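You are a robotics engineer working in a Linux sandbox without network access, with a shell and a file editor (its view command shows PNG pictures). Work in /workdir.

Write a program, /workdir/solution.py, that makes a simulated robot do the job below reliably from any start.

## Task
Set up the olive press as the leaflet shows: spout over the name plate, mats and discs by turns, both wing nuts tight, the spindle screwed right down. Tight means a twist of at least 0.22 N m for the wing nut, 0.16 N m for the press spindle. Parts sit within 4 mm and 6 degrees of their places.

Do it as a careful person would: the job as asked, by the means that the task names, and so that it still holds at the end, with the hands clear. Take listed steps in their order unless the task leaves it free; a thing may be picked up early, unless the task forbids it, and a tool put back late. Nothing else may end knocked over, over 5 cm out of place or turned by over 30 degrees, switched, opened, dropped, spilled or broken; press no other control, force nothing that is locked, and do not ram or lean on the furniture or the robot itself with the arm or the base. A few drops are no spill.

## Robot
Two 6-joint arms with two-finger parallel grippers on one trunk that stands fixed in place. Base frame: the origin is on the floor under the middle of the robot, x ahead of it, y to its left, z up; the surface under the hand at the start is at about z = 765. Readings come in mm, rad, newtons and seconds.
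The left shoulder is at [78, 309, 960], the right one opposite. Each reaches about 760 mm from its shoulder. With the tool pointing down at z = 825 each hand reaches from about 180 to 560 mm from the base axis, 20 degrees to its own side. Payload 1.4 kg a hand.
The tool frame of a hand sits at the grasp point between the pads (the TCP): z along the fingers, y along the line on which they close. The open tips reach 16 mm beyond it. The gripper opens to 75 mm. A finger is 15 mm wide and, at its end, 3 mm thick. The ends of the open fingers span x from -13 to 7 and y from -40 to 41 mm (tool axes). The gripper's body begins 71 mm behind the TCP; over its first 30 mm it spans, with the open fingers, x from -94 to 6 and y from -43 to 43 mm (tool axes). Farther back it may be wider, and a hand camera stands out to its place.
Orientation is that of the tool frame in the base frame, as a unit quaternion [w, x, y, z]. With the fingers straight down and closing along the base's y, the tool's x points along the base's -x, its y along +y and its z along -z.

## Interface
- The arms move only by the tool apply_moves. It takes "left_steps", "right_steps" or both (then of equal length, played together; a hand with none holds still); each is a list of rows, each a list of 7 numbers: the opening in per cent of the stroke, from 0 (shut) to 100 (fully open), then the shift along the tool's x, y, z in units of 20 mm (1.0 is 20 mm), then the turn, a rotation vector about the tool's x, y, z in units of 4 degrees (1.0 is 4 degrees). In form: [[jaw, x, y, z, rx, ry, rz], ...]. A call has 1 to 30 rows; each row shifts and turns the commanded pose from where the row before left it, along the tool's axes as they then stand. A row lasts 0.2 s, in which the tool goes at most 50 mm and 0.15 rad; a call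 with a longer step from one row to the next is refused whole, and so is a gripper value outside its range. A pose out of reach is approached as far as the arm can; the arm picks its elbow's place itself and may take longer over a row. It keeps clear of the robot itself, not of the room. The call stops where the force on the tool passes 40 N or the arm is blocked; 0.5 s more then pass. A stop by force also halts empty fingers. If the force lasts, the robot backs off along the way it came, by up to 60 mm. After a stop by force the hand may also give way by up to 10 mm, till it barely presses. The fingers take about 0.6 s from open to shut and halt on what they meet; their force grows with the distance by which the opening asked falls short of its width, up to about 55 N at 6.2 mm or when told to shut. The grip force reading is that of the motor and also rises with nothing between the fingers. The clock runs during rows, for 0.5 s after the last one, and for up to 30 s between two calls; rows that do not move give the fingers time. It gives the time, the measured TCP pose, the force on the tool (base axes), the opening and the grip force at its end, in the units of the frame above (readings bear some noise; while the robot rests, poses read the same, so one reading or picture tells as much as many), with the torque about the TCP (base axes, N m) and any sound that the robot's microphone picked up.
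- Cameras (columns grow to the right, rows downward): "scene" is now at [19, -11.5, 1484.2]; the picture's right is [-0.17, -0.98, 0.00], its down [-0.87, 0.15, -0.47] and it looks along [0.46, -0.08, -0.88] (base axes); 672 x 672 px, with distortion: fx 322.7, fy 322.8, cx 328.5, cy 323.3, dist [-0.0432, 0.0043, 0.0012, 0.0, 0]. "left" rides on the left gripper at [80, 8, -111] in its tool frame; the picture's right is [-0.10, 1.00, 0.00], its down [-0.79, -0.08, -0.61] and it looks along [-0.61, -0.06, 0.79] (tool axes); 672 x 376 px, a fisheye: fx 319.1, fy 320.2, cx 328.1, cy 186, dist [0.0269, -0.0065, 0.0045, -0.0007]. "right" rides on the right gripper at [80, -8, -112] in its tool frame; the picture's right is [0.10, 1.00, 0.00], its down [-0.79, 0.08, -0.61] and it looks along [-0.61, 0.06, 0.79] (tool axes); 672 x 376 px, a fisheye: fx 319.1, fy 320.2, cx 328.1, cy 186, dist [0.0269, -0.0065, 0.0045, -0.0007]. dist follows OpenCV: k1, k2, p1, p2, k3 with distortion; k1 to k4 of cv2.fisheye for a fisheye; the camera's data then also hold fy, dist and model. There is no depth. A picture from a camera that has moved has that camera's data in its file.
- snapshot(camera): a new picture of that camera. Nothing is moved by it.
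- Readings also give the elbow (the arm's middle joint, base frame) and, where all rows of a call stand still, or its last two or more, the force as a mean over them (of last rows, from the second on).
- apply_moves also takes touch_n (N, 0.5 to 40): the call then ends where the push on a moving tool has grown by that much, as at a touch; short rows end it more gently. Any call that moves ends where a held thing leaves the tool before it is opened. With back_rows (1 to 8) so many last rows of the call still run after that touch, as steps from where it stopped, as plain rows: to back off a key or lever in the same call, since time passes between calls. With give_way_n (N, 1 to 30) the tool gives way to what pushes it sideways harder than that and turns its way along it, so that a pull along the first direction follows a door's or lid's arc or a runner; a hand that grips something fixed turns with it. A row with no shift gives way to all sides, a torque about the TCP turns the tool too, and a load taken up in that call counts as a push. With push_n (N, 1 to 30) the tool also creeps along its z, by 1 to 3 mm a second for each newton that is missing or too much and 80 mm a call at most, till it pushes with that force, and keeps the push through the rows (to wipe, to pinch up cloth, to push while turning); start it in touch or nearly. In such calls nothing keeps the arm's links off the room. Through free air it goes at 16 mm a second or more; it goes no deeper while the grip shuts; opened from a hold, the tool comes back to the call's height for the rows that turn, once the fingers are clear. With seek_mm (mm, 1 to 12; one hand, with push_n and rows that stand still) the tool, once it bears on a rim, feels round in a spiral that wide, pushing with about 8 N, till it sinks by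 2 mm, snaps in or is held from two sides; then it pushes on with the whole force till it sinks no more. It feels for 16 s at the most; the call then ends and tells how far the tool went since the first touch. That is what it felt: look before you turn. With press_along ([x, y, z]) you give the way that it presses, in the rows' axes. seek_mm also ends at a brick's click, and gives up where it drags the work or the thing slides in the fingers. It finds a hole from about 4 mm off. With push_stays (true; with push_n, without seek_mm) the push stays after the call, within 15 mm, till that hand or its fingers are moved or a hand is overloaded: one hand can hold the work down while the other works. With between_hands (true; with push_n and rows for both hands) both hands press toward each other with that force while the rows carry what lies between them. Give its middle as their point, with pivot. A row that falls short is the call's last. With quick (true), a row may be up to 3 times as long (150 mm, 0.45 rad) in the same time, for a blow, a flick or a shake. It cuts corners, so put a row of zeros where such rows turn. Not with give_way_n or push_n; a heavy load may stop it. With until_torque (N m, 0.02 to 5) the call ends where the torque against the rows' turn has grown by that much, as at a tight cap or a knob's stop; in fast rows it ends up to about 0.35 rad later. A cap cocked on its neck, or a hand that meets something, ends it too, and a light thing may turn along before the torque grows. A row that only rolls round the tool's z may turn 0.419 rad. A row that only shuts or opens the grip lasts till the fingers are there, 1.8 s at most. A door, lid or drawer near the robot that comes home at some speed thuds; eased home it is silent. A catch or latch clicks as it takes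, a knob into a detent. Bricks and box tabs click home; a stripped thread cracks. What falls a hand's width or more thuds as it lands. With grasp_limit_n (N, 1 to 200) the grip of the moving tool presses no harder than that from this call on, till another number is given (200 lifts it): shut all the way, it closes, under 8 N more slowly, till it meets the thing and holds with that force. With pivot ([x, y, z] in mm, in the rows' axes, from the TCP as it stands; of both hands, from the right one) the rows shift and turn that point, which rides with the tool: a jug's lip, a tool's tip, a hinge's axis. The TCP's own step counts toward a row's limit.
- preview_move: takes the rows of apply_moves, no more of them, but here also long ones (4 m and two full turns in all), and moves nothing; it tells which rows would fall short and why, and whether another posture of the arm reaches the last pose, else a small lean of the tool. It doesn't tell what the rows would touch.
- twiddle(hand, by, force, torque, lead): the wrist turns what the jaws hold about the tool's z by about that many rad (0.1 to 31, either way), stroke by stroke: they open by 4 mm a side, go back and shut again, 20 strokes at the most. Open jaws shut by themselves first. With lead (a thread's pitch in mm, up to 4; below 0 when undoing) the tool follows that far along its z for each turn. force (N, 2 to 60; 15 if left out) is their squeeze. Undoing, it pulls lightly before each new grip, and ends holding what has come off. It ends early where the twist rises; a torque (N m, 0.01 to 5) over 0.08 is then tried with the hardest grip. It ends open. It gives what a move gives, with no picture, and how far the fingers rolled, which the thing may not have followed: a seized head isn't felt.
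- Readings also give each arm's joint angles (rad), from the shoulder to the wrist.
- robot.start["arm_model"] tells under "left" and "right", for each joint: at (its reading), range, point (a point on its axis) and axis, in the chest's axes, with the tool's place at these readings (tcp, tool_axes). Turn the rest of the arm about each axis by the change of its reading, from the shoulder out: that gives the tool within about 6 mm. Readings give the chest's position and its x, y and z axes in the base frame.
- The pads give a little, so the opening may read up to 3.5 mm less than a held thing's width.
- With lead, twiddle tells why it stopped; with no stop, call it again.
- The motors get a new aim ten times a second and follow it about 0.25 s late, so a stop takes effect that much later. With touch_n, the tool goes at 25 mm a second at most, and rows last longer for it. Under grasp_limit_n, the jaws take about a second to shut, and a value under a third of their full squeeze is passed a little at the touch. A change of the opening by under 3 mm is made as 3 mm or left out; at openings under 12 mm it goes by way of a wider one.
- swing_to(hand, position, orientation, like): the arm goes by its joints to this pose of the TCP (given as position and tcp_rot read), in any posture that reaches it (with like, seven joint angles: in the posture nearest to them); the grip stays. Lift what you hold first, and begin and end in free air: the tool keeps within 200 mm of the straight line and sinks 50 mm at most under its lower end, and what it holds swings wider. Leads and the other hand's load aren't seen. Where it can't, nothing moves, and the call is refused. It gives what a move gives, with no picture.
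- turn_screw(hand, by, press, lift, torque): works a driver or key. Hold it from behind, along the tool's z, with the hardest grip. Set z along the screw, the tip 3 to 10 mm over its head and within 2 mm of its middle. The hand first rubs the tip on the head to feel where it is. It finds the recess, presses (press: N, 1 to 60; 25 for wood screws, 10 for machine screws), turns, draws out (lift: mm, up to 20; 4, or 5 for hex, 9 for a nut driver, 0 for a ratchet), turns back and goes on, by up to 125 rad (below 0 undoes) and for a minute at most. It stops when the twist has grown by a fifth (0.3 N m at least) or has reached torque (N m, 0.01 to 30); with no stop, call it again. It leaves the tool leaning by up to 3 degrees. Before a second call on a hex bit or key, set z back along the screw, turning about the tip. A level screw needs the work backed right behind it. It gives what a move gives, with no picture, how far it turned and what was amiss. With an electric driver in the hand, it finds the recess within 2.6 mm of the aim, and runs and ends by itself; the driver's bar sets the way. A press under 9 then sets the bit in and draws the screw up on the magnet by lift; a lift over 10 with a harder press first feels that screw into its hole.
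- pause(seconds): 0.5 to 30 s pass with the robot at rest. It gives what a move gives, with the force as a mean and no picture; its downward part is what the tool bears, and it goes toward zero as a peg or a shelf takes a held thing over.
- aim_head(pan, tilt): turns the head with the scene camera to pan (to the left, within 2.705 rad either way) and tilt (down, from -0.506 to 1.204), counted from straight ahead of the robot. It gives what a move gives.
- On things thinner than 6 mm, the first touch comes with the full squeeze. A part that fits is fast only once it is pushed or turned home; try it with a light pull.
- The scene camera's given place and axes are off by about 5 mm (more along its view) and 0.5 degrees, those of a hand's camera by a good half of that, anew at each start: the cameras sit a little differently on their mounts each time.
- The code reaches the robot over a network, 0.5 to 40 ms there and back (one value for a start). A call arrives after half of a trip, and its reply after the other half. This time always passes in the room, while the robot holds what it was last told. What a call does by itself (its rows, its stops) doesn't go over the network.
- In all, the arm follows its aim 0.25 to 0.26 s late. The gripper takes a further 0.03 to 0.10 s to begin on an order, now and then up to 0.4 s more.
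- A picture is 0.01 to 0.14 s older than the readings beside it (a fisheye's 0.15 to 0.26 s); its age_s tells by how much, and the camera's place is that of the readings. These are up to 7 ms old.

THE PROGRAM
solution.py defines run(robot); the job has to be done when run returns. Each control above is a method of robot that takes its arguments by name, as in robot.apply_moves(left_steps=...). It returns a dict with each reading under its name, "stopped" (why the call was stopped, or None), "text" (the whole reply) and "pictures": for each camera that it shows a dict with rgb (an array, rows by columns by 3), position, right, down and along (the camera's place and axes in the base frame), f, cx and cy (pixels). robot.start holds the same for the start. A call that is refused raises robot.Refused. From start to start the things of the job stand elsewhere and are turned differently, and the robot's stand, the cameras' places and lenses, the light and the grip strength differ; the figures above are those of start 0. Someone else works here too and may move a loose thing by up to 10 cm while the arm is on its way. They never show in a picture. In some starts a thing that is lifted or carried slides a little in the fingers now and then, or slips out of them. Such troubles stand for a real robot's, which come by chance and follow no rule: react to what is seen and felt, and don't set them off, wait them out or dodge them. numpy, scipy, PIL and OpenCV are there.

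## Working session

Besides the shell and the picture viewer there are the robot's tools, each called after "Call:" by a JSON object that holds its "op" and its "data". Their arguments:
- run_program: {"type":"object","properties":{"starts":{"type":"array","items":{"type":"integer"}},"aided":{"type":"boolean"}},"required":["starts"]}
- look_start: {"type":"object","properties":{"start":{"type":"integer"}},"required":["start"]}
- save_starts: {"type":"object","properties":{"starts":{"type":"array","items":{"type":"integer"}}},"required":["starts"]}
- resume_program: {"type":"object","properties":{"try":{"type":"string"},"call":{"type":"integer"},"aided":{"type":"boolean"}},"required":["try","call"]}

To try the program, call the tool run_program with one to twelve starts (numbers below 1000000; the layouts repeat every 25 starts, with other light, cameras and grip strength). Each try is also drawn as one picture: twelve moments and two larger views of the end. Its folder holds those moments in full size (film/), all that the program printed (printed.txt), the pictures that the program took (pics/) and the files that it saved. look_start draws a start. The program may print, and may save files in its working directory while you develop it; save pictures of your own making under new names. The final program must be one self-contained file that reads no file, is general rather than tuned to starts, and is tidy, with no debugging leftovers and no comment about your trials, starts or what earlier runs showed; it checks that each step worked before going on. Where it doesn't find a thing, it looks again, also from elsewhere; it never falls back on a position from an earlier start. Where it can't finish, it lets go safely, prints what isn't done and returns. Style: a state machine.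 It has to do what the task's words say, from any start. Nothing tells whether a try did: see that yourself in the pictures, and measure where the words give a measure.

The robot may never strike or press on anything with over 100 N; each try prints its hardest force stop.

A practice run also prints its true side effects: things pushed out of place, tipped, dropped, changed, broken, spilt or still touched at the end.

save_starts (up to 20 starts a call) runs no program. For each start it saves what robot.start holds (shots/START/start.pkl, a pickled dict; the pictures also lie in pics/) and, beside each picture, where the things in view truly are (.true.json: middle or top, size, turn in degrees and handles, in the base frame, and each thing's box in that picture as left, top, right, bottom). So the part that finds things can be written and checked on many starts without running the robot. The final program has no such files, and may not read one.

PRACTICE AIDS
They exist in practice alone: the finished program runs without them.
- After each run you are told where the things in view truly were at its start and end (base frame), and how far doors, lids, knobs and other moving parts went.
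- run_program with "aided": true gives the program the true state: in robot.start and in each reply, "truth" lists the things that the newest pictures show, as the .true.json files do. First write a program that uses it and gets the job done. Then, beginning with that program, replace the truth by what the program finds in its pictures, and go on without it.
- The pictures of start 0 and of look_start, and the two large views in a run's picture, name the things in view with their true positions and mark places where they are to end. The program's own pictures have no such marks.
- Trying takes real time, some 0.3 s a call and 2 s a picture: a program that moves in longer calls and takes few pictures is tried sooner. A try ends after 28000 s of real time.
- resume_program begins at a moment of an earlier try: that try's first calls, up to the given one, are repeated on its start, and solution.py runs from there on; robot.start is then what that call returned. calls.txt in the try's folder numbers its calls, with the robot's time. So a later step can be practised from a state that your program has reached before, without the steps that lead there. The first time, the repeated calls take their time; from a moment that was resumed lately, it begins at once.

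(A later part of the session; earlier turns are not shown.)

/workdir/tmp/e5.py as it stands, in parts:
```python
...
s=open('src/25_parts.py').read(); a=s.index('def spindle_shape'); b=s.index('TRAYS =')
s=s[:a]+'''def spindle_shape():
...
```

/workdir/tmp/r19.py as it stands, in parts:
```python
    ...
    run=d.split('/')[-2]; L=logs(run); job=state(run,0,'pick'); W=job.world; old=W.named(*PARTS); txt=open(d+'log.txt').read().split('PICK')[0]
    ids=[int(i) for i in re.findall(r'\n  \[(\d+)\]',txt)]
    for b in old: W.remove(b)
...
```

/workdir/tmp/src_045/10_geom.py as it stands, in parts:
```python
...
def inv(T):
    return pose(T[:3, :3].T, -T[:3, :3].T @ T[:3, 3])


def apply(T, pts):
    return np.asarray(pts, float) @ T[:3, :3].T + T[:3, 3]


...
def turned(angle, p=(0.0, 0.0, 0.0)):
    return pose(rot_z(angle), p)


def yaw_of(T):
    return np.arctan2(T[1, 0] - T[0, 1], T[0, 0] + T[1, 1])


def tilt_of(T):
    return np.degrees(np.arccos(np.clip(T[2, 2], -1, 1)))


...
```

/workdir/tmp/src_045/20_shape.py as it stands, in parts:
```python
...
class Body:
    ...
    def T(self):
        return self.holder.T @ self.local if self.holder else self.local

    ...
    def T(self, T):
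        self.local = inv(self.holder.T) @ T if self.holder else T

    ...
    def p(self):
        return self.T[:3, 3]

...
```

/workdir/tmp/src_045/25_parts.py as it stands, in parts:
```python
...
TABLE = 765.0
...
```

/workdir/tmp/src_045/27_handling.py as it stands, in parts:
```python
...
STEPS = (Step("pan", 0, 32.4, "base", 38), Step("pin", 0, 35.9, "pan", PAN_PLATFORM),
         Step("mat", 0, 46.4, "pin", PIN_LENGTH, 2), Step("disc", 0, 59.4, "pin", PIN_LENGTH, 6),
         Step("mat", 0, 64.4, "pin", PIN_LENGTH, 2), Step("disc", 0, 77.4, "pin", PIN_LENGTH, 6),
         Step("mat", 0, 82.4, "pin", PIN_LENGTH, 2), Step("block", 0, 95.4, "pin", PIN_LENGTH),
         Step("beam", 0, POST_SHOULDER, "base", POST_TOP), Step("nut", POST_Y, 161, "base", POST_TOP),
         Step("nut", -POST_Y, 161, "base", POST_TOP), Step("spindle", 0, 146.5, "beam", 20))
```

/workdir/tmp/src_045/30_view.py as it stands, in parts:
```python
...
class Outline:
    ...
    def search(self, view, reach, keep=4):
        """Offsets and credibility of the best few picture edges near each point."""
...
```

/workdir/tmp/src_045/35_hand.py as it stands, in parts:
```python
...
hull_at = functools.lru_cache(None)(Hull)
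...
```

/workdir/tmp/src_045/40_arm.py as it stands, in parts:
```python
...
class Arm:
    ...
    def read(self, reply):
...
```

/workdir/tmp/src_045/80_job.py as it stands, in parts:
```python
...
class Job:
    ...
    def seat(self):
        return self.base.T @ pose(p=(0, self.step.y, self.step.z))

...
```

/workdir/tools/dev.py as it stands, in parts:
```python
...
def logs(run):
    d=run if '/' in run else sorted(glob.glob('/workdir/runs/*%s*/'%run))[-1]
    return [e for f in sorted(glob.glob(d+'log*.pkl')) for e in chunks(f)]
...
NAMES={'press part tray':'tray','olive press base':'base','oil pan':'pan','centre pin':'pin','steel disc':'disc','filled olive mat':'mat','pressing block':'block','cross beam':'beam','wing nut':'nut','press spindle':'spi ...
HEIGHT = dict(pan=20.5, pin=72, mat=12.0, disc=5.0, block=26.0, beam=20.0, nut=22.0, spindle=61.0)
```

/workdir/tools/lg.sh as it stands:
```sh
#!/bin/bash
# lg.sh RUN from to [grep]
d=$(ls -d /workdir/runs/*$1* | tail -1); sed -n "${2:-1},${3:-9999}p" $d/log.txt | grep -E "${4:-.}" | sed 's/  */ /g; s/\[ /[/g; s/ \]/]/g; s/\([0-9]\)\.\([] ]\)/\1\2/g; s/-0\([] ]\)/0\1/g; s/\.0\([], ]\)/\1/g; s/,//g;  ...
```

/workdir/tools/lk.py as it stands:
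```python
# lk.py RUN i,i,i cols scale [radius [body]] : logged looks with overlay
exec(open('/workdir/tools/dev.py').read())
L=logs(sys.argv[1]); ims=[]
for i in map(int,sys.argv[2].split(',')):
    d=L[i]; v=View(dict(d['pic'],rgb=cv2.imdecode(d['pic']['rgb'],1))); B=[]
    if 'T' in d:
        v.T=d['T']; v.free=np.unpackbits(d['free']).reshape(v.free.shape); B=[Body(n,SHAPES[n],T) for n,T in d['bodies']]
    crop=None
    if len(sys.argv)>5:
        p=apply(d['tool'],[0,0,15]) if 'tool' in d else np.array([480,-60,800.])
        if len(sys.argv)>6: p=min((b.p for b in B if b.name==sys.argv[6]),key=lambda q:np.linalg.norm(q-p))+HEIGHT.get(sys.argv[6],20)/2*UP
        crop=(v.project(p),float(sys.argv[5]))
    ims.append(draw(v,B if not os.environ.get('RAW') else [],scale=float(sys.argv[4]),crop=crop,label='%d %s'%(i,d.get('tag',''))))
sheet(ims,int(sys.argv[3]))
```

```bash
cd /workdir; W=150 tools/lg.sh 045_start101 138 222
```

```text
316 1934s CARRY block 
318 1948s FIT block right w57 o73 p35 h-20
 [62]r block 0.67/91 d2.4/0.1 [512.9 -57.2 883.4] y-20 t0.5 T [508 -60] z884 y-154 t0 pin 0.75/8 [0 0.7]
 [63]l block 0.65/25 d0.5/0 [512.5 -57.2 883.7] y-20 t0.5 T [508 -60] z884 y-154 t0 pin 0.59/12 [0.2 0.6]
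 settle 4 lower True mouth [0.2 0.6 12.5] from [0.4 -0.4 3.8] to [0.1 0.8 0.8]
333 2006s INSPECT block 
 [64]l block 0.49/67 d3.8/1.1 [512 -53.8 860.1] y-20 t0.9 T [510 -60] z860 y-155 t0
 [65]r block 0.62/119 d3.3/0.7 [513.6 -56.5 859.3] y-19 t0.5 T [510 -60] z860 y-155 t0
335 2010s PICK beam left w32 o48 p50 h-91
 [66]l beam 0.64/117 d1.0/0.2 [334.8 -303.8 780.8] y179 t0.3 T [330 -306] z781 y-91 t0
 closed 31.5 miss [-0.9 -0.9 -0.7]
 [67]l beam 0.60/87 d2.4/1.7 [332.6 -302.2 802.4] y179 t2.4 T [329 -304] z799 y-91 t1
348 2050s CARRY beam 
350 2060s FIT beam left w33 o49 p51 h-90
 [68]l beam 0.57/89 d6.5/2.8 [510.8 -55.7 931.3] y178 t2.4 T [508 -60] z932 y-90 t1 LOW leaflet 0.18/73
 [69]r beam 0.74/77 d2.6/1.7 [511.6 -55.7 933.8] y179 t0.9 T [508 -60] z932 y-90 t1
 settle 4 lower False mouth [0.1 0 30] from [-1 -0.4 2.8] to [1 -0.8 28]
 [70]l beam 0.60/90 d7.2/1.6 [513.7 -49.3 932.4] y-180 t1.7 T [510 -60] z934 y-89 t0
 [71]r beam 0.72/77 d6.2/2.7 [516.4 -54.4 934.6] y-177 t0.8 T [510 -60] z934 y-89 t0
 settle 4 lower False mouth [0.1 0 30] from [0.8 0.6 5.3] to [1.6 0.3 27.6]
 [72]l beam 0.57/86 d18.6/5.9 [514.3 -55.9 953.5] y180 t5.9 T [509 -61] z934 y-91 t1
 [73]r beam 0.48/109 d19.6/8 [512.7 -62.9 935.2] y-179 t2 T [509 -61] z934 y-91 t1
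 settle 2 lower False mouth [0.1 -0.5 30] from [0.4 -0.3 3.5] to [1 -1.3 34.1]
 [74]l beam 0.32/99 d1.0/0 [515.2 -56.9 934.4] y-180 t0.1 T [513 -54] z929 y-92 t2
 [75]r beam 0.42/121 d9.4/5 [512.2 -64.1 939.6] y179 t4.8 T [513 -54] z929 y-92 t2
 settle 4 lower False mouth [0.5 0.6 30] from [1.7 -0.4 8.9] to [2.1 -0.8 38.7]
 [76]l beam 0.39/24 d2.3/1.2 [515.8 -58 935.5] y-179 t1.1 T [517 -47] z926 y-90 t6
 [77]r beam 0.46/80 d7.0/5.8 [519.8 -58.6 929.7] y-175 t5.2 T [517 -47] z926 y-90 t6
 settle 4 lower False mouth [-0.8 -0.1 30] from [-0.9 -0.3 3] to [-0.6 -2 30.9]
 [78]l beam 0.50/86 d15.6/6.9 [513.1 -58.4 951.2] y178 t6.6 T [511 -62] z932 y-96 t1 LOW leaflet 0.20/68
 [79]r beam 0.51/93 d19.6/8.8 [514.5 -62.5 932.1] y180 t2.2 T [511 -62] z932 y-96 t1
 settle 4 lower False mouth [0.9 -0.5 30] from [0 -0.1 5.4] to [0.6 -4.3 19.9]
Setback with the beam: it does not go onto the base.
426 2600s RECOVER beam 
426 2600s CARRY beam 
430 2611s FIT beam left w33 o49 p55 h-96
 [80]l beam 0.54/97 d5.9/3 [510.4 -54 945.1] y179 t2.6 T [505 -57] z940 y-96 t2
 [81]r beam 0.68/66 d2.9/2.4 [508.3 -52.8 943.4] y177 t1.1 T [505 -57] z940 y-96 t2
 settle 3 lower False mouth [0.1 0 30] from [0.2 0.2 2.9] to [1.4 -0.3 23.1]
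 [82]l beam 0.53/92 d3.4/1.7 [510.8 -58.3 939.9] y-180 t1.8 T [506 -61] z937 y-93 t1
 [83]r beam 0.64/75 d4.0/2.6 [507 -57.6 939.2] y178 t1.3 T [506 -61] z937 y-93 t1
 settle 4 lower False mouth [0.1 0 30] from [-0.8 -0.2 0] to [-1.1 -0.4 8.8]
 [84]l beam 0.56/70 d17.9/5.3 [511 -57.4 949.9] y178 t4.7 T [511 -60] z919 y-91 t5
 [85]r beam 0.46/108 d20.1/11.8 [513.1 -61.5 930.3] y-179 t6.9 T [511 -60] z919 y-91 t5
 settle 4 lower False mouth [0.1 -0.5 30] from [0.7 0.5 5.4] to [0.5 -2.8 36.1]
 [86]l beam 0.45/65 d18.4/8 [512.7 -54.8 917.2] y-180 t8 T [512 -55] z929 y-91 t3
 [87]r beam 0.44/104 d16.3/8 [514.8 -57.7 933.1] y-179 t2.4 T [512 -55] z929 y-91 t3
 settle 4 lower False mouth [0.5 0.6 30] from [0 0.4 2] to [0.7 -2.5 30.8]
 [88]l beam 0.51/25 d0.5/0.5 [514.2 -55.6 933.8] y-179 t0.3 T [510 -60] z933 y-92 t1
 [89]r beam 0.75/82 d0.9/0.7 [514.9 -55.2 934.3] y-178 t0.4 T [510 -60] z933 y-92 t1
 settle 4 lower False mouth [-0.8 -0.1 30] from [-0.4 0 5.8] to [0.6 -2.8 31.1]
 [90]l beam 0.40/23 d0.8/0.7 [512.3 -57.5 933.4] y179 t1.1 T [508 -62] z933 y-94 t1
 [91]r beam 0.69/85 d0.9/0.4 [512 -56.8 933.7] y179 t1 T [508 -62] z933 y-94 t1
 settle 4 lower False mouth [0.9 -0.5 30] from [-0.5 -0.8 3.9] to [1.4 -2.6 31.1]
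Setback with the beam: it does not go onto the base.
509 3179s RECOVER beam 
509 3179s CARRY beam 
513 3208s SET_DOWN beam left w33 o49 p58 h-53
 [92]l beam 0.56/18 d2.5/0.9 [356.2 -91.2 826.2] y-141 t0.8 T [353 -95] z826 y-54 t1
 [93]l beam 0.65/93 d3.9/2.3 [354.4 -93 765.3] y-142 t0.2 T [351 -97] z765 y-52 t0
518 3221s PICK beam right w32 o48 p50 h-52
 [94]r beam 0.78/92 d0.8/0.5 [354.6 -93.8 765.2] y-142 t0.3 T [351 -97] z765 y-52 t0 LOW leaflet 0.19/33
 closed 31.5 miss [0 -0.2 0.1]
 [95]r beam 0.53/114 d1.2/0.6 [354 -95.5 789.3] y-142 t0.4 T [350 -98] z788 y-52 t0 LOW tray 0.21/62leaflet 0.17/35
530 3248s CARRY beam 
533 3269s FIT beam right w33 o49 p49 h90
 [96]r beam 0.54/116 d1.5/0.8 [514.4 -55.7 937.7] y0 t0.8 T [514 -60] z935 y90 t1 LOW leaflet 0.03/56
 [97]l beam 0.75/47 d1.0/0.3 [514.7 -56.5 937.1] y0 t0.8 T [514 -60] z935 y90 t1
 settle 4 lower False mouth [0.1 0 30] from [-0.2 -1.1 2.6] to [1.1 0.2 30.7]
 [98]r beam 0.54/114 d0.4/0.1 [513.7 -57.2 934.7] y0 t0.5 T [514 -61] z933 y90 t1 LOW leaflet 0.16/57
 [99]l beam 0.75/47 d0.4/0.2 [514 -57.3 934.6] y0 t0.7 T [514 -61] z933 y90 t1
 settle 2 lower True mouth [0.1 0 30] from [-0.1 -0.4 3] to [0.3 -0.2 -0.7]
559 3397s INSPECT beam 
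 [100]l beam 0.70/73 d0.8/1.9 [514.5 -57.7 896.5] y-1 t0.9 T [511 -60] z897 y90 t0
 [101]r beam 0.61/86 d1.2/1.7 [513.7 -57 897.1] y0 t0.5 T [511 -60] z897 y90 t0 LOW leaflet 0.13/56
561 3400s PICK nut right w19 o35 p41 h29
 [102]r nut 0.66/51 d0.5/1.2 [388.8 -395 772.6] y53 t0.5 T [383 -398] z773 y-127 t0
 closed 18.6 miss [-1.1 -1.3 -0.4]
 [103]r nut 0.65/37 d0.8/0.7 [388.7 -394.2 796] y53 t0.8 T [382 -398] z796 y-127 t0
575 3434s CARRY nut 
577 3454s FIT nut right w20 o36 p39 h58
 [104]r nut 0.62/37 d1.3/1 [513.1 15 939.4] y79 t1 T [510 12] z939 y-101 t1
 [105]l nut 0.63/15 d0.4/0 [512.9 14.6 939.5] y79 t1 T [510 12] z939 y-101 t1
 settle 4 lower True mouth [0 0 1] from [0.1 -1 1.5] to [0 1.7 -0.8]
 wind r 60 tz 0.02 open 18.6
```

```bash
cd /workdir; W=150 tools/lg.sh 045_start119 38 90
```

```text
Setback with the pin: DROPPED ('drop' 'carry' 0.06) at [370.3 115.3 879.9].
68 807s RECOVER pin 
69 807s LOCATE pin 
 [14]l base 0.71/77 tray 0.78/220 tray 0.57/122 
75 824s LOCATE pin 
 [15]l base 0.69/107 tray 0.76/166 tray 0.59/82 
78 843s LOCATE pin 
 found pin [413 84.9 777.8] y153 t89.2
78 873s PICK pin right w12 o28 p1 h148
 [16]r pin 0.60/64 d1.7/2.4 [411.4 85.7 777.8] y152 t91.1 T [382 102] z771 y-117 t90
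 closed 10.8 miss [1.7 0 3.1]
 [17]r pin 0.68/54 d16.4/12.4 [409.1 86.1 789.8] y151 t79 T [383 102] z798 y-117 t90
93 932s CARRY pin 
96 954s FIT pin right w12 o28 p77 h0
 [18]r pin 0.57/56 d3.0/1.8 [506.6 -62.8 820.9] y0 t2 T [500 -62] z820 y68 t169 LOW leaflet 0.13/83
 [19]l pin 0.37/36 d1.8/1.2 [508.3 -62.8 821.2] y0 t1.5 T [500 -62] z820 y68 t169
 settle 4 lower False mouth [0.8 0.5 10.2] from [0.3 -0.4 2.8] to [3 1.7 13.4]
 [20]r pin 0.57/29 d0.9/0.3 [510.3 -63.4 816.2] y0 t0.5 T [511 -62] z816 y67 t180 LOW leaflet 0.05/72
 [21]l pin 0.63/29 d0.3/0.5 [510.5 -63.5 816.2] y0 t0.2 T [511 -62] z816 y67 t180
 settle 4 lower False mouth [1.1 0.1 10] from [0.6 -0.6 4.1] to [2.6 3.2 11.9]
 [22]r pin 0.56/33 d0.4/0.5 [510.6 -62.4 818.2] y0 t0.8 T [511 -61] z819 y67 t180 LOW leaflet 0.04/70
 [23]l pin 0.49/27 d0.5/0.6 [510.9 -62.5 817.7] y0 t0.2 T [511 -61] z819 y67 t180
 settle 4 lower False mouth [1 -0.7 10] from [1.3 -0.4 5.3] to [2.7 2 11.8]
 [24]r pin 0.56/35 d0.6/0.3 [511 -63.1 820.3] y0 t0.3 T [511 -62] z821 y67 t180 LOW leaflet 0.04/72
 [25]l pin 0.51/28 d0.7/0.6 [511.6 -63.1 820.3] y0 t0.3 T [511 -62] z821 y67 t180
 settle 1 lower False mouth [1.3 0.3 10.3] from [0.3 0 3.4] to [3.4 1.5 10.7]
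 [26]r pin 0.60/33 d0.7/0.1 [510.8 -61.9 818.6] y1 t0.3 T [511 -60] z819 y68 t180 LOW leaflet 0.05/72
 [27]l pin 0.69/30 d0.3/0.1 [510.5 -62 818.7] y1 t0.4 T [511 -60] z819 y68 t180
 settle 4 lower False mouth [0.1 -0.7 10.2] from [0.4 1.1 5.3] to [2.1 1.8 11.7]
 [28]r pin 0.59/34 d0.7/0.4 [508.1 -62 818.2] y-1 t0.6 T [509 -61] z819 y66 t180 LOW leaflet 0.04/68
 [29]l pin 0.70/30 d0.3/0.2 [508.3 -62.2 818.3] y-1 t0.4 T [509 -61] z819 y66 t180
 settle 2 lower False mouth [1.6 -0.9 10.2] from [0.2 0.3 3.5] to [2.4 1.2 11.2]
Setback with the pin: it does not go onto the pan.
166 1216s RECOVER pin 
166 1216s CARRY pin 
171 1244s SET_DOWN pin right w12 o28 p2 h-169
 [30]r pin 0.79/55 d11.0/5.6 [286.6 -24.2 790.9] y-1 t84.5 T [320 -24] z793 y90 t90
 [31]r pin 0.81/63 d3.2/1.3 [281.5 -25.3 767.8] y0 t88.7 T [317 -24] z763 y90 t90
176 1260s PICK pin right w12 o28 p1 h-1
 [32]r pin 0.83/65 d0.9/1.6 [282.4 -25.1 767.8] y0 t90.3 T [317 -24] z763 y90 t90
 closed 10.8 miss [0 -0.3 2.6]
 [33]r pin 0.77/61 d2.6/2.2 [281.9 -26 789.1] y0 t88.6 T [316 -25] z786 y90 t90
187 1281s CARRY pin 
189 1287s SET_DOWN pin right w12 o28 p2 h-141
 [34]r pin 0.75/61 d0.8/0.5 [293.2 -48.3 801.4] y39 t90.2 T [321 -26] z796 y131 t88
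 [35]r pin 0.80/64 d6.9/0.2 [285.4 -43.2 769.4] y40 t90.3 T [313 -20] z764 y-49 t90
194 1298s PICK pin left w12 o28 p0 h-149
 [36]l pin 0.79/63 d3.5/1.1 [337.3 2 767.8] y-140 t90.8 T [313 -20] z764 y-49 t90
 closed 10.8 miss [1 0.7 3.3]
 [37]l pin 0.87/60 d10.4/8.7 [336.4 3.3 780.7] y-139 t82.2 T [313 -18] z787 y-50 t90
208 1331s CARRY pin 
211 1347s FIT pin left w12 o28 p81 h-30
 [38]l pin 0.69/59 d10.1/2.8 [516.2 -67.3 818.5] y-30 t2.4 T [502 -57] z820 y-19 t8 LOW leaflet 0.10/86
```

```bash
cd /workdir; cat > tmp/r21.py <<'E'
exec(open('/workdir/tools/dev.py').read())
L=logs('045_start119')
for i in (11,19,21,23,25,27,29,39,41):
    d=L[i]; print(i,d['n'],[(NAMES[t['name']],t['centre'],t['yaw'],t['tilt'],t['foot_top_z']) for t in d['truth'] if NAMES.get(t['name']) in('pan','pin')],[(n,T[:3,3].round(1)) for n,T in d['bodies'] if n in('pan','base')])
E
python tmp/r21.py; sed -n '/^109 /,/^132 /p' runs/045_start119/trace.txt | cut -c1-170; python tools/lk.py 045_start119 22,23 2 1
```

```text
11 53 [('pan', [497.0, -60.0, 807.0], -90.0, 0, [797.0, 818.0]), ('pin', [333.0, 131.0, 809.0], -95.0, 0, [773.0, 845.0])] [('base', array([510. , -61.1, 765. ])), ('pan', array([510.6, -60.9, 797. ]))]
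19 100 [('pan', [497.0, -60.0, 807.0], -90.0, 0, [797.0, 818.0]), ('pin', [500.0, -62.0, 856.0], 68.0, 169, [820.0, 893.0])] [('base', array([509.9, -61.6, 764.9])), ('pan', array([510.8, -61.1, 797. ]))]
21 111 [('pan', [497.0, -60.0, 807.0], -90.0, 0, [797.0, 818.0]), ('pin', [511.0, -62.0, 852.0], 67.0, 180, [816.0, 888.0])] [('base', array([509.9, -61.6, 764.9])), ('pan', array([510.9, -61.4, 796.8]))]
23 124 [('pan', [497.0, -60.0, 807.0], -90.0, 0, [797.0, 818.0]), ('pin', [511.0, -61.0, 854.0], 67.0, 180, [819.0, 890.0])] [('base', array([509.9, -61.5, 764.9])), ('pan', array([510.8, -61.8, 796.8]))]
25 136 [('pan', [497.0, -60.0, 807.0], -90.0, 0, [797.0, 818.0]), ('pin', [511.0, -62.0, 857.0], 67.0, 180, [821.0, 892.0])] [('base', array([509.9, -61.4, 764.9])), ('pan', array([510.7, -61.7, 797.1]))]
27 147 [('pan', [497.0, -60.0, 807.0], -90.0, 0, [797.0, 818.0]), ('pin', [511.0, -60.0, 855.0], 68.0, 180, [819.0, 891.0])] [('base', array([509.8, -61.5, 764.9])), ('pan', array([510.6, -62.1, 797. ]))]
29 159 [('pan', [496.0, -60.0, 807.0], -90.0, 0, [797.0, 818.0]), ('pin', [509.0, -61.0, 854.0], 66.0, 180, [819.0, 890.0])] [('base', array([509.7, -61.5, 764.9])), ('pan', array([510.3, -61.9, 797. ]))]
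39 216 [('pan', [496.0, -60.0, 807.0], -90.0, 0, [797.0, 818.0]), ('pin', [502.0, -57.0, 857.0], -19.0, 8, [820.0, 893.0])] [('base', array([510.3, -61.1, 764.9])), ('pan', array([510.5, -61.1, 797.2]))]
41 229 [('pan', [497.0, -61.0, 807.0], -90.0, 0, [797.0, 818.0]), ('pin', [510.0, -60.0, 855.0], -19.0, 1, [819.0, 891.0])] [('base', array([510.3, -61.1, 764.9])), ('pan', array([510.4, -61.6, 797.2]))]
109 r line<fit rows10  pos[498.1, -60.8, 874.2] open 10.8 grip 50 F[0.3, -0.4, -1.3] tz 0.01
112 r line<fit rows1  pos[498.0, -59.1, 875.2] open 10.8 grip 50 F[-0.6, 0.2, -2.3] tz 0.00
113 r line<settle rows13  pos[498.7, -59.7, 871.2] open 10.8 grip 49 F[0.8, -0.2, 0.2] tz 0.01
114 r line<settle rows13  pos[498.7, -58.0, 872.2] open 10.8 grip 50 F[-0.2, -0.8, -1.2] tz 0.00
115 r line<settle rows13  pos[498.1, -58.7, 870.6] open 10.8 grip 49 F[0.5, -0.2, -0.4] tz -0.02
116 r line<settle rows13  pos[499.1, -59.7, 873.0] open 10.8 grip 50 F[-0.7, -0.3, -0.5] tz 0.02
117 r line<lower_into rows12  pos[499.4, -59.1, 869.5] open 10.8 grip 50 F[-0.1, -0.2, -0.3] tz -0.04
118 r line<lower_into rows13  pos[499.7, -57.5, 870.6] open 10.8 grip 50 F[-0.6, -0.7, 1.7] tz 0.08
119 r line<fit rows2  pos[499.4, -58.0, 874.4] open 10.8 grip 50 F[0.8, 0.1, -1.8] tz 0.02
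120 r line<fit rows10  pos[498.4, -59.6, 876.3] open 10.8 grip 50 F[-0.9, 0.5, -0.8] tz -0.03
121 l swing [0. 0. 0.] open 74.5 
122 l travel<call_helper<fit rows9  pos[467.2, 144.3, 862.4] open 74.5 grip 0 F[0.2, 0.7, -0.1] tz -0.04
125 r line<fit rows1  pos[498.2, -59.4, 875.7] open 10.8 grip 50 F[0.4, 0.4, -1.1] tz 0.00
126 r line<settle rows13  pos[498.4, -60.6, 871.0] open 10.8 grip 50 F[-0.6, -0.5, -0.1] tz 0.03
127 r line<settle rows13  pos[498.5, -59.5, 872.2] open 10.8 grip 50 F[0.9, -0.7, -1.2] tz 0.01
128 r line<settle rows13  pos[498.1, -59.2, 872.5] open 10.8 grip 50 F[-0.4, -0.9, -0.7] tz 0.00
129 r line<settle rows13  pos[499.5, -59.8, 874.1] open 10.8 grip 50 F[0.4, -0.3, 0.3] tz -0.01
130 r line<lower_into rows12  pos[498.6, -59.7, 869.0] open 10.8 grip 50 F[-0.9, 0.5, 0.9] tz 0.00
131 r line<lower_into rows11  pos[499.0, -58.3, 869.8] open 10.8 grip 50 F[-1.5, -1.6, 2.5] tz 0.11
132 r line<lower_into rows13  pos[499.4, -58.0, 871.1] open 10.8 grip 50 F[-1.6, -1.1, 4.6] tz 0.15
```

View /workdir/tmp/m.png

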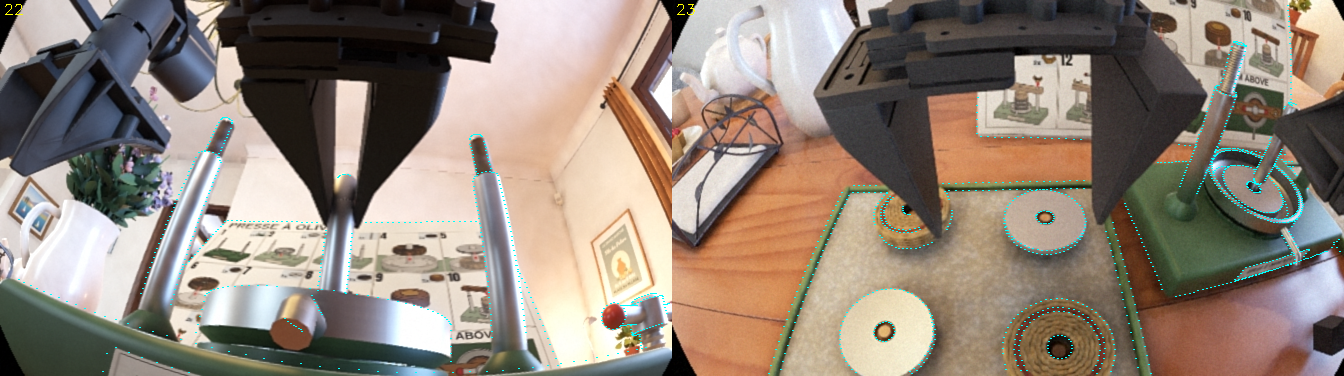

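```bash
cd /workdir; cat > tmp/r21.py <<'E'
exec(open('/workdir/tools/dev.py').read())
import re
for run in sorted(glob.glob('runs/04[235]_*/')):
    txt=open(run+'log.txt').read().split('\n'); L=None
    for j,l in enumerate(txt):
        m=re.search(r'FIT (\w+) (\w+) w\d+ o\d+ p(\d+) h(-?\d+)',l)
        if m and int(m[3])>62:
            L=L or logs(run); i=int(re.search(r'\[(\d+)\]',txt[j+1])[1]); d=L[i]; T=d['tool']; n=m[1]
            P=min((B for k,B in d['bodies'] if k==n),key=lambda B:np.linalg.norm(B[:3,3]-T[:3,3])); base=[B for k,B in d['bodies'] if k=='base'][0]
            st=[s for s in STEPS if s.name==n][0]; seat=turned(yaw_of(P),apply(base,(0,st.y,st.z))); S=seat@inv(P)@T
            c=apply(S,hull_at(12).pieces[7]); out=[]
            for x in txt[j+1:]:
                if re.match(r'\d',x) or x.startswith('Set'): break
                if 'lower' in x: out.append(x.split('lower')[1][1]+x.split('to')[-1].replace('  ',' '))
            print(run[5:-1],i,m.groups(),'pitch %.0f'%np.degrees(np.arccos(-S[2,2])),'cam low %.1f front %.1f'%(c[:,2].min()-TABLE,apply(inv(base),c)[:,0].max()),out)
E
python tmp/r21.py; RAW=1 python tools/lk.py 045_start119 21,25,27,29 2 1
```

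```text
042_start101 124 ('spindle', 'right', '89', '41') pitch 88 cam low 60.9 front -74.3 ['T [0.4 0.6 0.7]', 'T [-0.2 0.3 -1.7]', 'T [ 1. -0.8 1.5]', 'T [-0.2 0.1 -1.8]', 'T [-0.1 0.5 2.4]', 'T [0.8 0.4 2. ]']
042_start101 136 ('spindle', 'right', '85', '31') pitch 87 cam low 63.3 front -91.5 ['T [-0.3 -0.8 0.1]', 'T [ 0.3 -1.6 -0.3]', 'T [0. 0.2 1.2]', 'T [-0.2 0.4 -1.5]', 'T [ 0.4 -0.7 1.5]', 'T [ 0.6 -0.4 -0.7]']
042_start101 156 ('spindle', 'left', '90', '20') pitch 90 cam low 57.2 front -97.4 ['T [-0.9 -2.2 2.5]', 'T [-0.2 -0.8 0.9]', 'T [-0.5 0.2 1.4]', 'T [ 0.  1.6 -1.4]']
042_start102 76 ('beam', 'left', '90', '-21') pitch 90 cam low 119.2 front -69.9 ['T [ 0.6 -0.6 -0.2]']
042_start102 98 ('spindle', 'right', '90', '40') pitch 89 cam low 58.1 front -73.6 ['T [ 0.1 -0.5 -0.4]', 'T [-0.2 -0.4 0.5]', 'T [-0.6 -0.3 -0.6]', 'T [-1.9 1.9 -2.6]', 'T [-0.8 0.4 2.2]', 'T [0.9 0.3 1.9]']
042_start102 118 ('spindle', 'left', '80', '25') pitch 81 cam low 74.8 front -102.2 ['T [-0.4 0.2 -2.9]', 'T [-2.1 0.4 -0.3]', 'T [-0.4 -0.2 -0.9]', 'T [-0.9 0.3 -1.5]', 'T [-0.6 0.6 0.7]', 'T [0.6 0.9 1.8]']
042_start102 130 ('spindle', 'left', '78', '17') pitch 78 cam low 80.3 front -113.0 ['T [2. 1.9 0.9]', 'T [1.2 0.4 1.5]', 'T [0.9 0.7 0.4]', 'T [ 0.3 0.6 -0.1]', 'T [ 0.4 1.3 -0.4]', 'T [-0.6 -0.7 0.8]']
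042_start102 146 ('spindle', 'right', '79', '35') pitch 80 cam low 74.6 front -88.6 ['T [-1.1 0.5 -1.3]', 'T [-0.4 -0.2 -1.7]', 'T [ 1.3 -0.9 0.8]', 'T [ 1.  0.1 -0.9]', 'T [-0.8 -0.6 -0.9]', 'T [ 1.4 -0.  0.7]']
042_start102 158 ('spindle', 'right', '81', '25') pitch 81 cam low 73.1 front -100.9 ['T [ 2.1 -0.4 0.7]', 'T [ 0.8 -0.1 -1.2]', 'T [ 0.4 -0.7 -0.6]', 'T [ 1.2 -1.2 -2.2]', 'T [-0. -0.7 -1.8]', 'T [ 1. -1.8 -2.2]']
042_start102 174 ('spindle', 'left', '89', '17') pitch 89 cam low 58.8 front -102.5 ['T [ 0.5 -2.  1.4]', 'T [ 0.5 -0. -1.2]', 'T [ 0.5 1.7 -1.8]', 'T [ 0.2 2.1 -0.9]']
042_start103 77 ('beam', 'right', '88', '-12') pitch 88 cam low 123.4 front -131.2 ['F [ 0.3 -0.6 27.2]', 'F [ 0.3 -0.4 27. ]', 'T [0.1 0.2 1. ]']
042_start106 102 ('spindle', 'right', '80', '40') pitch 80 cam low 75.4 front -80.4 ['T [0.9 0.2 1.9]']
042_start107 89 ('spindle', 'right', '82', '36') pitch 85 cam low 65.1 front -83.7 ['T [1.3 0.4 0. ]', 'T [-0.  1.6 0.9]', 'T [ 0.5 -0.4 0.1]']
042_start109 18 ('pin', 'right', '80', '-11') pitch 80 cam low 7.2 front -118.6 ['T [-0.5 -0.1 0.2]']
042_start109 98 ('spindle', 'right', '79', '40') pitch 80 cam low 75.4 front -80.5 ['T [ 1.4 -0.7 0.7]', 'T [ 0.5 -0.7 0.7]', 'T [ 0.3 -0.3 1.8]']
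043_start106 52 ('pin', 'left', '77', '-40') pitch 75 cam low 17.3 front -81.3 ['T [-0.6 -1.  0. ]']
043_start111 107 ('nut', 'left', '91', '-3') pitch 91 cam low 64.6 front -110.8 []
043_start115 24 ('pin', 'right', '80', '-10') pitch 83 cam low 0.2 front -113.6 ['T [0.6 0.2 0.9]']
043_start117 31 ('pin', 'left', '81', '-20') pitch 78 cam low 13.6 front -113.7 ['T [ 0.3 -1.5 2.1]']
043_start118 99 ('nut', 'right', '80', '40') pitch 84 cam low 80.0 front -85.5 ['T [0.2 0. 1.6]']
043_start118 111 ('nut', 'left', '91', '-0') pitch 91 cam low 67.8 front -112.4 []
045_start101 26 ('pin', 'right', '76', '-20') pitch 78 cam low 9.1 front -109.1 ['T [ 1.2 -0.1 0.7]']
045_start103 61 ('beam', 'right', '91', '-6') pitch 88 cam low 123.5 front -128.9 ['F [-0.2 0.6 28.3]', 'F [-0.1 1. 28.5]', 'F [-0.1 0.8 28.6]', 'F [ 0.9 0.5 28.3]', 'F [-0.7 0.1 28.6]', 'T [ 0.5 -0.  1.5]']
045_start107 19 ('pin', 'left', '78', '10') pitch 78 cam low 10.2 front -124.2 ['T [-0.4 0.2 0.2]']
045_start116 24 ('pin', 'left', '77', '-39') pitch 68 cam low 33.5 front -90.0 ['T [1. 0.8 0.9]']
045_start119 18 ('pin', 'right', '77', '0') pitch 78 cam low 7.1 front -131.4 ['F [ 3.  1.7 13.4]', 'F [ 2.6 3.2 11.9]', 'F [ 2.7 2. 11.8]', 'F [ 3.4 1.5 10.7]', 'F [ 2.1 1.8 11.7]', 'F [ 2.4 1.2 11.2]']
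045_start119 38 ('pin', 'left', '81', '-30') pitch 79 cam low 15.6 front -106.9 ['F [ 1.3 -1.6 6. ]', 'F [ 2.6 -2.7 8.7]', 'T [ 0.2 -0.4 0.4]']
045_start124 21 ('pin', 'left', '76', '-40') pitch 66 cam low 39.8 front -90.5 ['T [0.8 0.6 1.5]']
```

View /workdir/tmp/m.png

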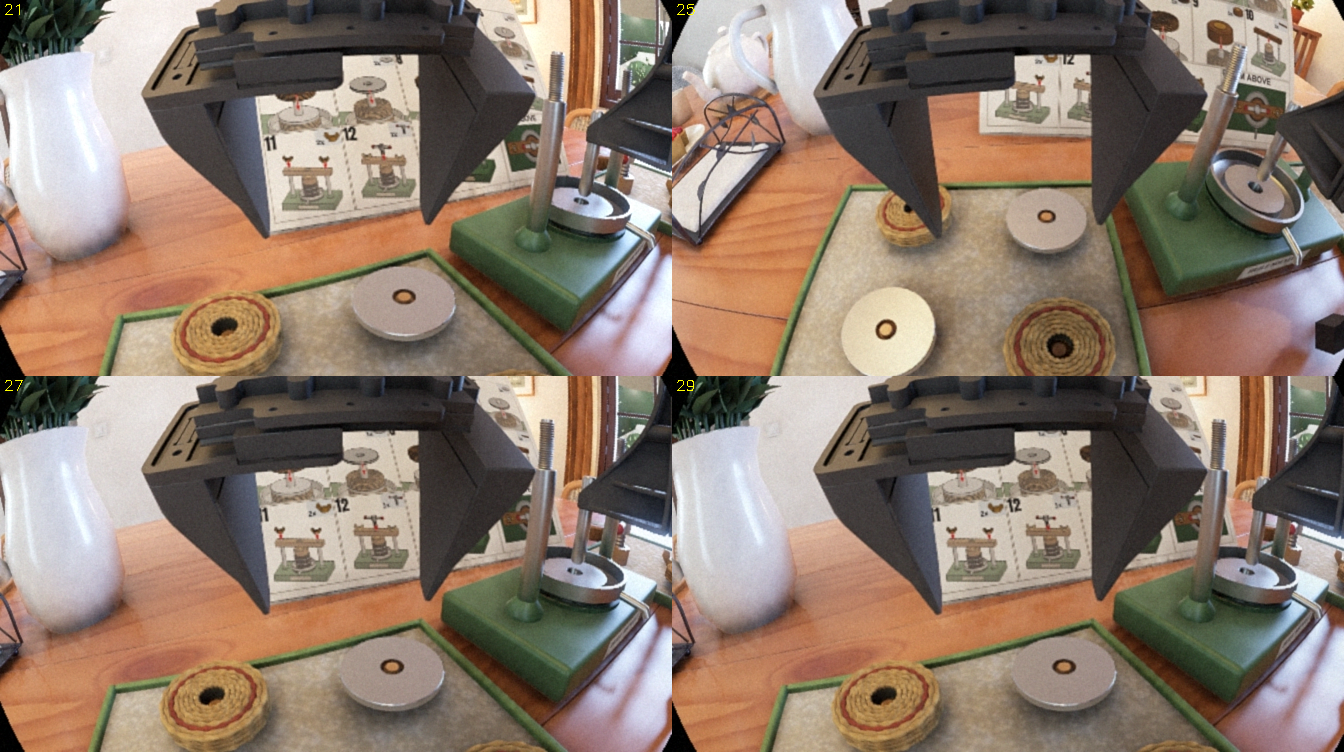

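```bash
cd /workdir; cat > tmp/r22.py <<'E'
exec(open('/workdir/tools/dev.py').read())
import re,collections
rows=collections.defaultdict(list); tot=collections.Counter()
for run in sorted(glob.glob('runs/04[235]_*/')):
    txt=open(run+'log.txt').read().split('\n'); L=[dict(truth=d['truth'],bodies=d.get('bodies')) for d in logs(run)]; st=None; held=False
    for l in txt:
        m=re.match(r'\d+ \d+s (\w+) (\w+) ?(\w)?',l)
        if m: st,name,hand=m[1],m[2],m[3]; held=st in('FIT','SET_DOWN')
        if l.startswith('  closed') and st=='PICK': held=True
        m=re.match(r'  \[(\d+)\](\w) (\w+) ([\d.]+)/(\d+) d([\d.]+)/([\d.]+) \[([^\]]*)\]',l)
        if m and held:
            if st=='SET_DOWN': held=False
            d=L[int(m[1])]; p=np.array(m[8].split(),float); T=min((B for k,B in d['bodies'] if k==name),key=lambda B:np.linalg.norm(B[:3,3]-p)); base=[B for k,B in d['bodies'] if k=='base'][0]
            c=apply(T,(-15*(name=='pan'),0,HEIGHT[name]/2)); tr=[t for t in d['truth'] or [] if NAMES.get(t['name'])==name]; tb=[t for e in L for t in e['truth'] or [] if NAMES.get(t['name'])=='base'][0]
            if not tr: continue
            t=min(tr,key=lambda t:np.linalg.norm(t['centre']-c)); off=np.r_[base[:2,3]-tb['centre'][:2],0]; e=np.linalg.norm(c-off-t['centre']); tt=t['tilt']; te=min(abs(tilt_of(T)-tt),abs(180-tilt_of(T)-tt) if name=='pin' else 999)
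            key=(name,'own' if m[2]==hand else 'helper'); tot[key]+=1
            if float(m[6])>6 or float(m[7])>5: rows[key].append('%s:%s%s %s d%s/%s e%.0f/%.0f'%(run[7]+run[-4:-1],st[0],m[1],m[4],m[6],m[7],e,te))
for k in sorted(tot): print(k,tot[k],len(rows[k]),'; '.join(rows[k][:22]))
E
python tmp/r22.py
```

```text
('beam', 'helper') 53 10 2106:F71 0.72 d7.7/6.5 e4/1; 2106:F73 0.74 d12.3/7.9 e2/0; 3117:F86 0.71 d7.4/4.5 e3/0; 5101:F71 0.72 d6.2/2.7 e4/1; 5101:F73 0.48 d19.6/8.0 e6/1; 5101:F75 0.42 d9.4/5.0 e16/3; 5101:F77 0.46 d7.0/5.8 e15/1; 5101:F79 0.51 d19.6/8.8 e5/1; 5101:F85 0.46 d20.1/11.8 e7/2; 5101:F87 0.44 d16.3/8.0 e6/1
('beam', 'own') 88 11 2106:P69 0.48 d7.2/5.9 e8/5; 2106:F72 0.51 d10.8/6.7 e13/6; 3117:F83 0.48 d7.3/2.2 e5/1; 3117:F85 0.62 d6.9/4.1 e8/3; 5101:F68 0.57 d6.5/2.8 e3/1; 5101:F70 0.60 d7.2/1.6 e8/2; 5101:F72 0.57 d18.6/5.9 e19/5; 5101:F78 0.50 d15.6/6.9 e19/6; 5101:F84 0.56 d17.9/5.3 e23/0; 5101:F86 0.45 d18.4/8.0 e17/5; 5103:F61 0.73 d9.6/8.3 e2/1
('block', 'helper') 25 0 
('block', 'own') 61 1 2102:F62 0.69 d2.1/7.4 e1/0
('disc', 'helper') 63 0 
('disc', 'own') 131 0 
('mat', 'helper') 79 0 
('mat', 'own') 178 4 2103:P53 0.43 d3.2/23.5 e6/92; 2103:S54 0.76 d4.9/10.9 e1/158; 3115:P41 0.74 d9.9/0.3 e0/1; 3115:P44 0.62 d6.4/0.8 e2/0
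('nut', 'helper') 57 0 
('nut', 'own') 143 6 3111:S103 0.61 d2.9/6.2 e3/1; 3118:S95 0.37 d3.0/15.2 e1/27; 3118:F99 0.36 d6.9/3.9 e10/27; 3118:F101 0.34 d8.7/15.0 e4/28; 3118:P106 0.62 d11.9/21.3 e6/2; 3118:P122 0.57 d3.2/15.0 e1/3
('pan', 'helper') 35 1 3114:F9 0.62 d1.6/9.9 e2/1
('pan', 'own') 72 28 2100:P10 0.78 d2.4/6.7 e1/0; 2101:F11 0.67 d2.0/6.2 e0/1; 2102:F8 0.67 d2.8/6.3 e0/0; 2103:P7 0.66 d5.0/6.0 e1/0; 2104:P7 0.68 d5.8/6.4 e2/0; 2105:P7 0.60 d2.7/11.4 e2/1; 2105:P12 0.68 d1.2/7.3 e1/0; 2107:P6 0.61 d3.9/7.8 e1/1; 2109:P6 0.67 d2.7/6.0 e2/0; 3106:P6 0.57 d5.9/5.5 e2/0; 3106:P10 0.64 d0.7/7.3 e1/0; 3109:P6 0.63 d0.6/7.0 e0/0; 3110:P7 0.66 d4.5/5.9 e2/1; 3114:F8 0.73 d0.8/11.9 e2/1; 3117:P7 0.67 d1.6/5.2 e3/0; 3117:P10 0.62 d4.1/7.7 e10/0; 3117:F11 0.73 d1.5/43.3 e0/0; 3118:P7 0.65 d3.7/6.2 e1/0; 3122:P7 0.65 d2.7/7.3 e1/0; 3123:P10 0.60 d2.2/5.5 e1/0; 5100:P7 0.58 d4.3/9.3 e2/0; 5102:P8 0.62 d3.7/8.8 e2/0
('pin', 'helper') 36 7 3111:F15 0.65 d17.7/13.7 e19/11; 3117:F32 0.43 d14.5/10.1 e3/0; 3118:F15 0.79 d3.4/5.9 e1/1; 5116:F25 0.61 d14.4/11.8 e1/1; 5119:F39 0.74 d22.5/10.4 e1/0; 5119:F41 0.74 d23.4/14.9 e1/0; 5119:F43 0.39 d9.5/8.8 e13/5
('pin', 'own') 87 17 2101:F19 0.63 d6.2/0.8 e3/4; 2102:P20 0.68 d7.3/4.3 e2/2; 2107:F13 0.63 d10.1/4.0 e5/2; 3115:P23 0.69 d11.1/10.1 e6/9; 3115:F24 0.69 d10.2/3.0 e4/5; 3117:P30 0.68 d10.2/8.9 e8/7; 5103:P13 0.51 d10.0/13.8 e17/15; 5105:P13 0.63 d13.2/12.6 e5/12; 5112:F14 0.56 d9.2/5.6 e8/3; 5116:F24 0.58 d10.1/8.7 e7/5; 5119:P17 0.68 d16.4/12.4 e10/11; 5119:S30 0.79 d11.0/5.6 e8/6; 5119:P37 0.87 d10.4/8.7 e9/8; 5119:F38 0.69 d10.1/2.8 e16/6; 5119:F40 0.68 d23.9/14.5 e15/13; 5119:F42 0.66 d24.0/14.0 e16/12; 5124:F21 0.61 d11.3/10.8 e7/7
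('spindle', 'helper') 63 3 2101:F112 0.69 d4.8/5.6 e8/9; 2102:F109 0.52 d3.2/5.2 e4/1; 2107:F90 0.54 d6.6/6.8 e6/1
('spindle', 'own') 120 11 2101:F111 0.49 d9.3/7.4 e6/5; 2101:S148 0.71 d4.0/6.4 e4/1; 2102:P113 0.66 d1.8/5.4 e3/2; 2102:F124 0.68 d4.2/6.0 e4/0; 2102:P145 0.66 d1.3/5.6 e4/0; 2106:P89 0.67 d0.6/5.3 e0/0; 2107:P88 0.65 d1.3/6.5 e4/5; 2107:F91 0.67 d7.5/6.6 e2/0; 3110:P82 0.56 d4.4/11.0 e4/0; 3115:P116 0.56 d0.8/11.6 e1/0; 5100:P88 0.65 d1.7/15.4 e3/2
```

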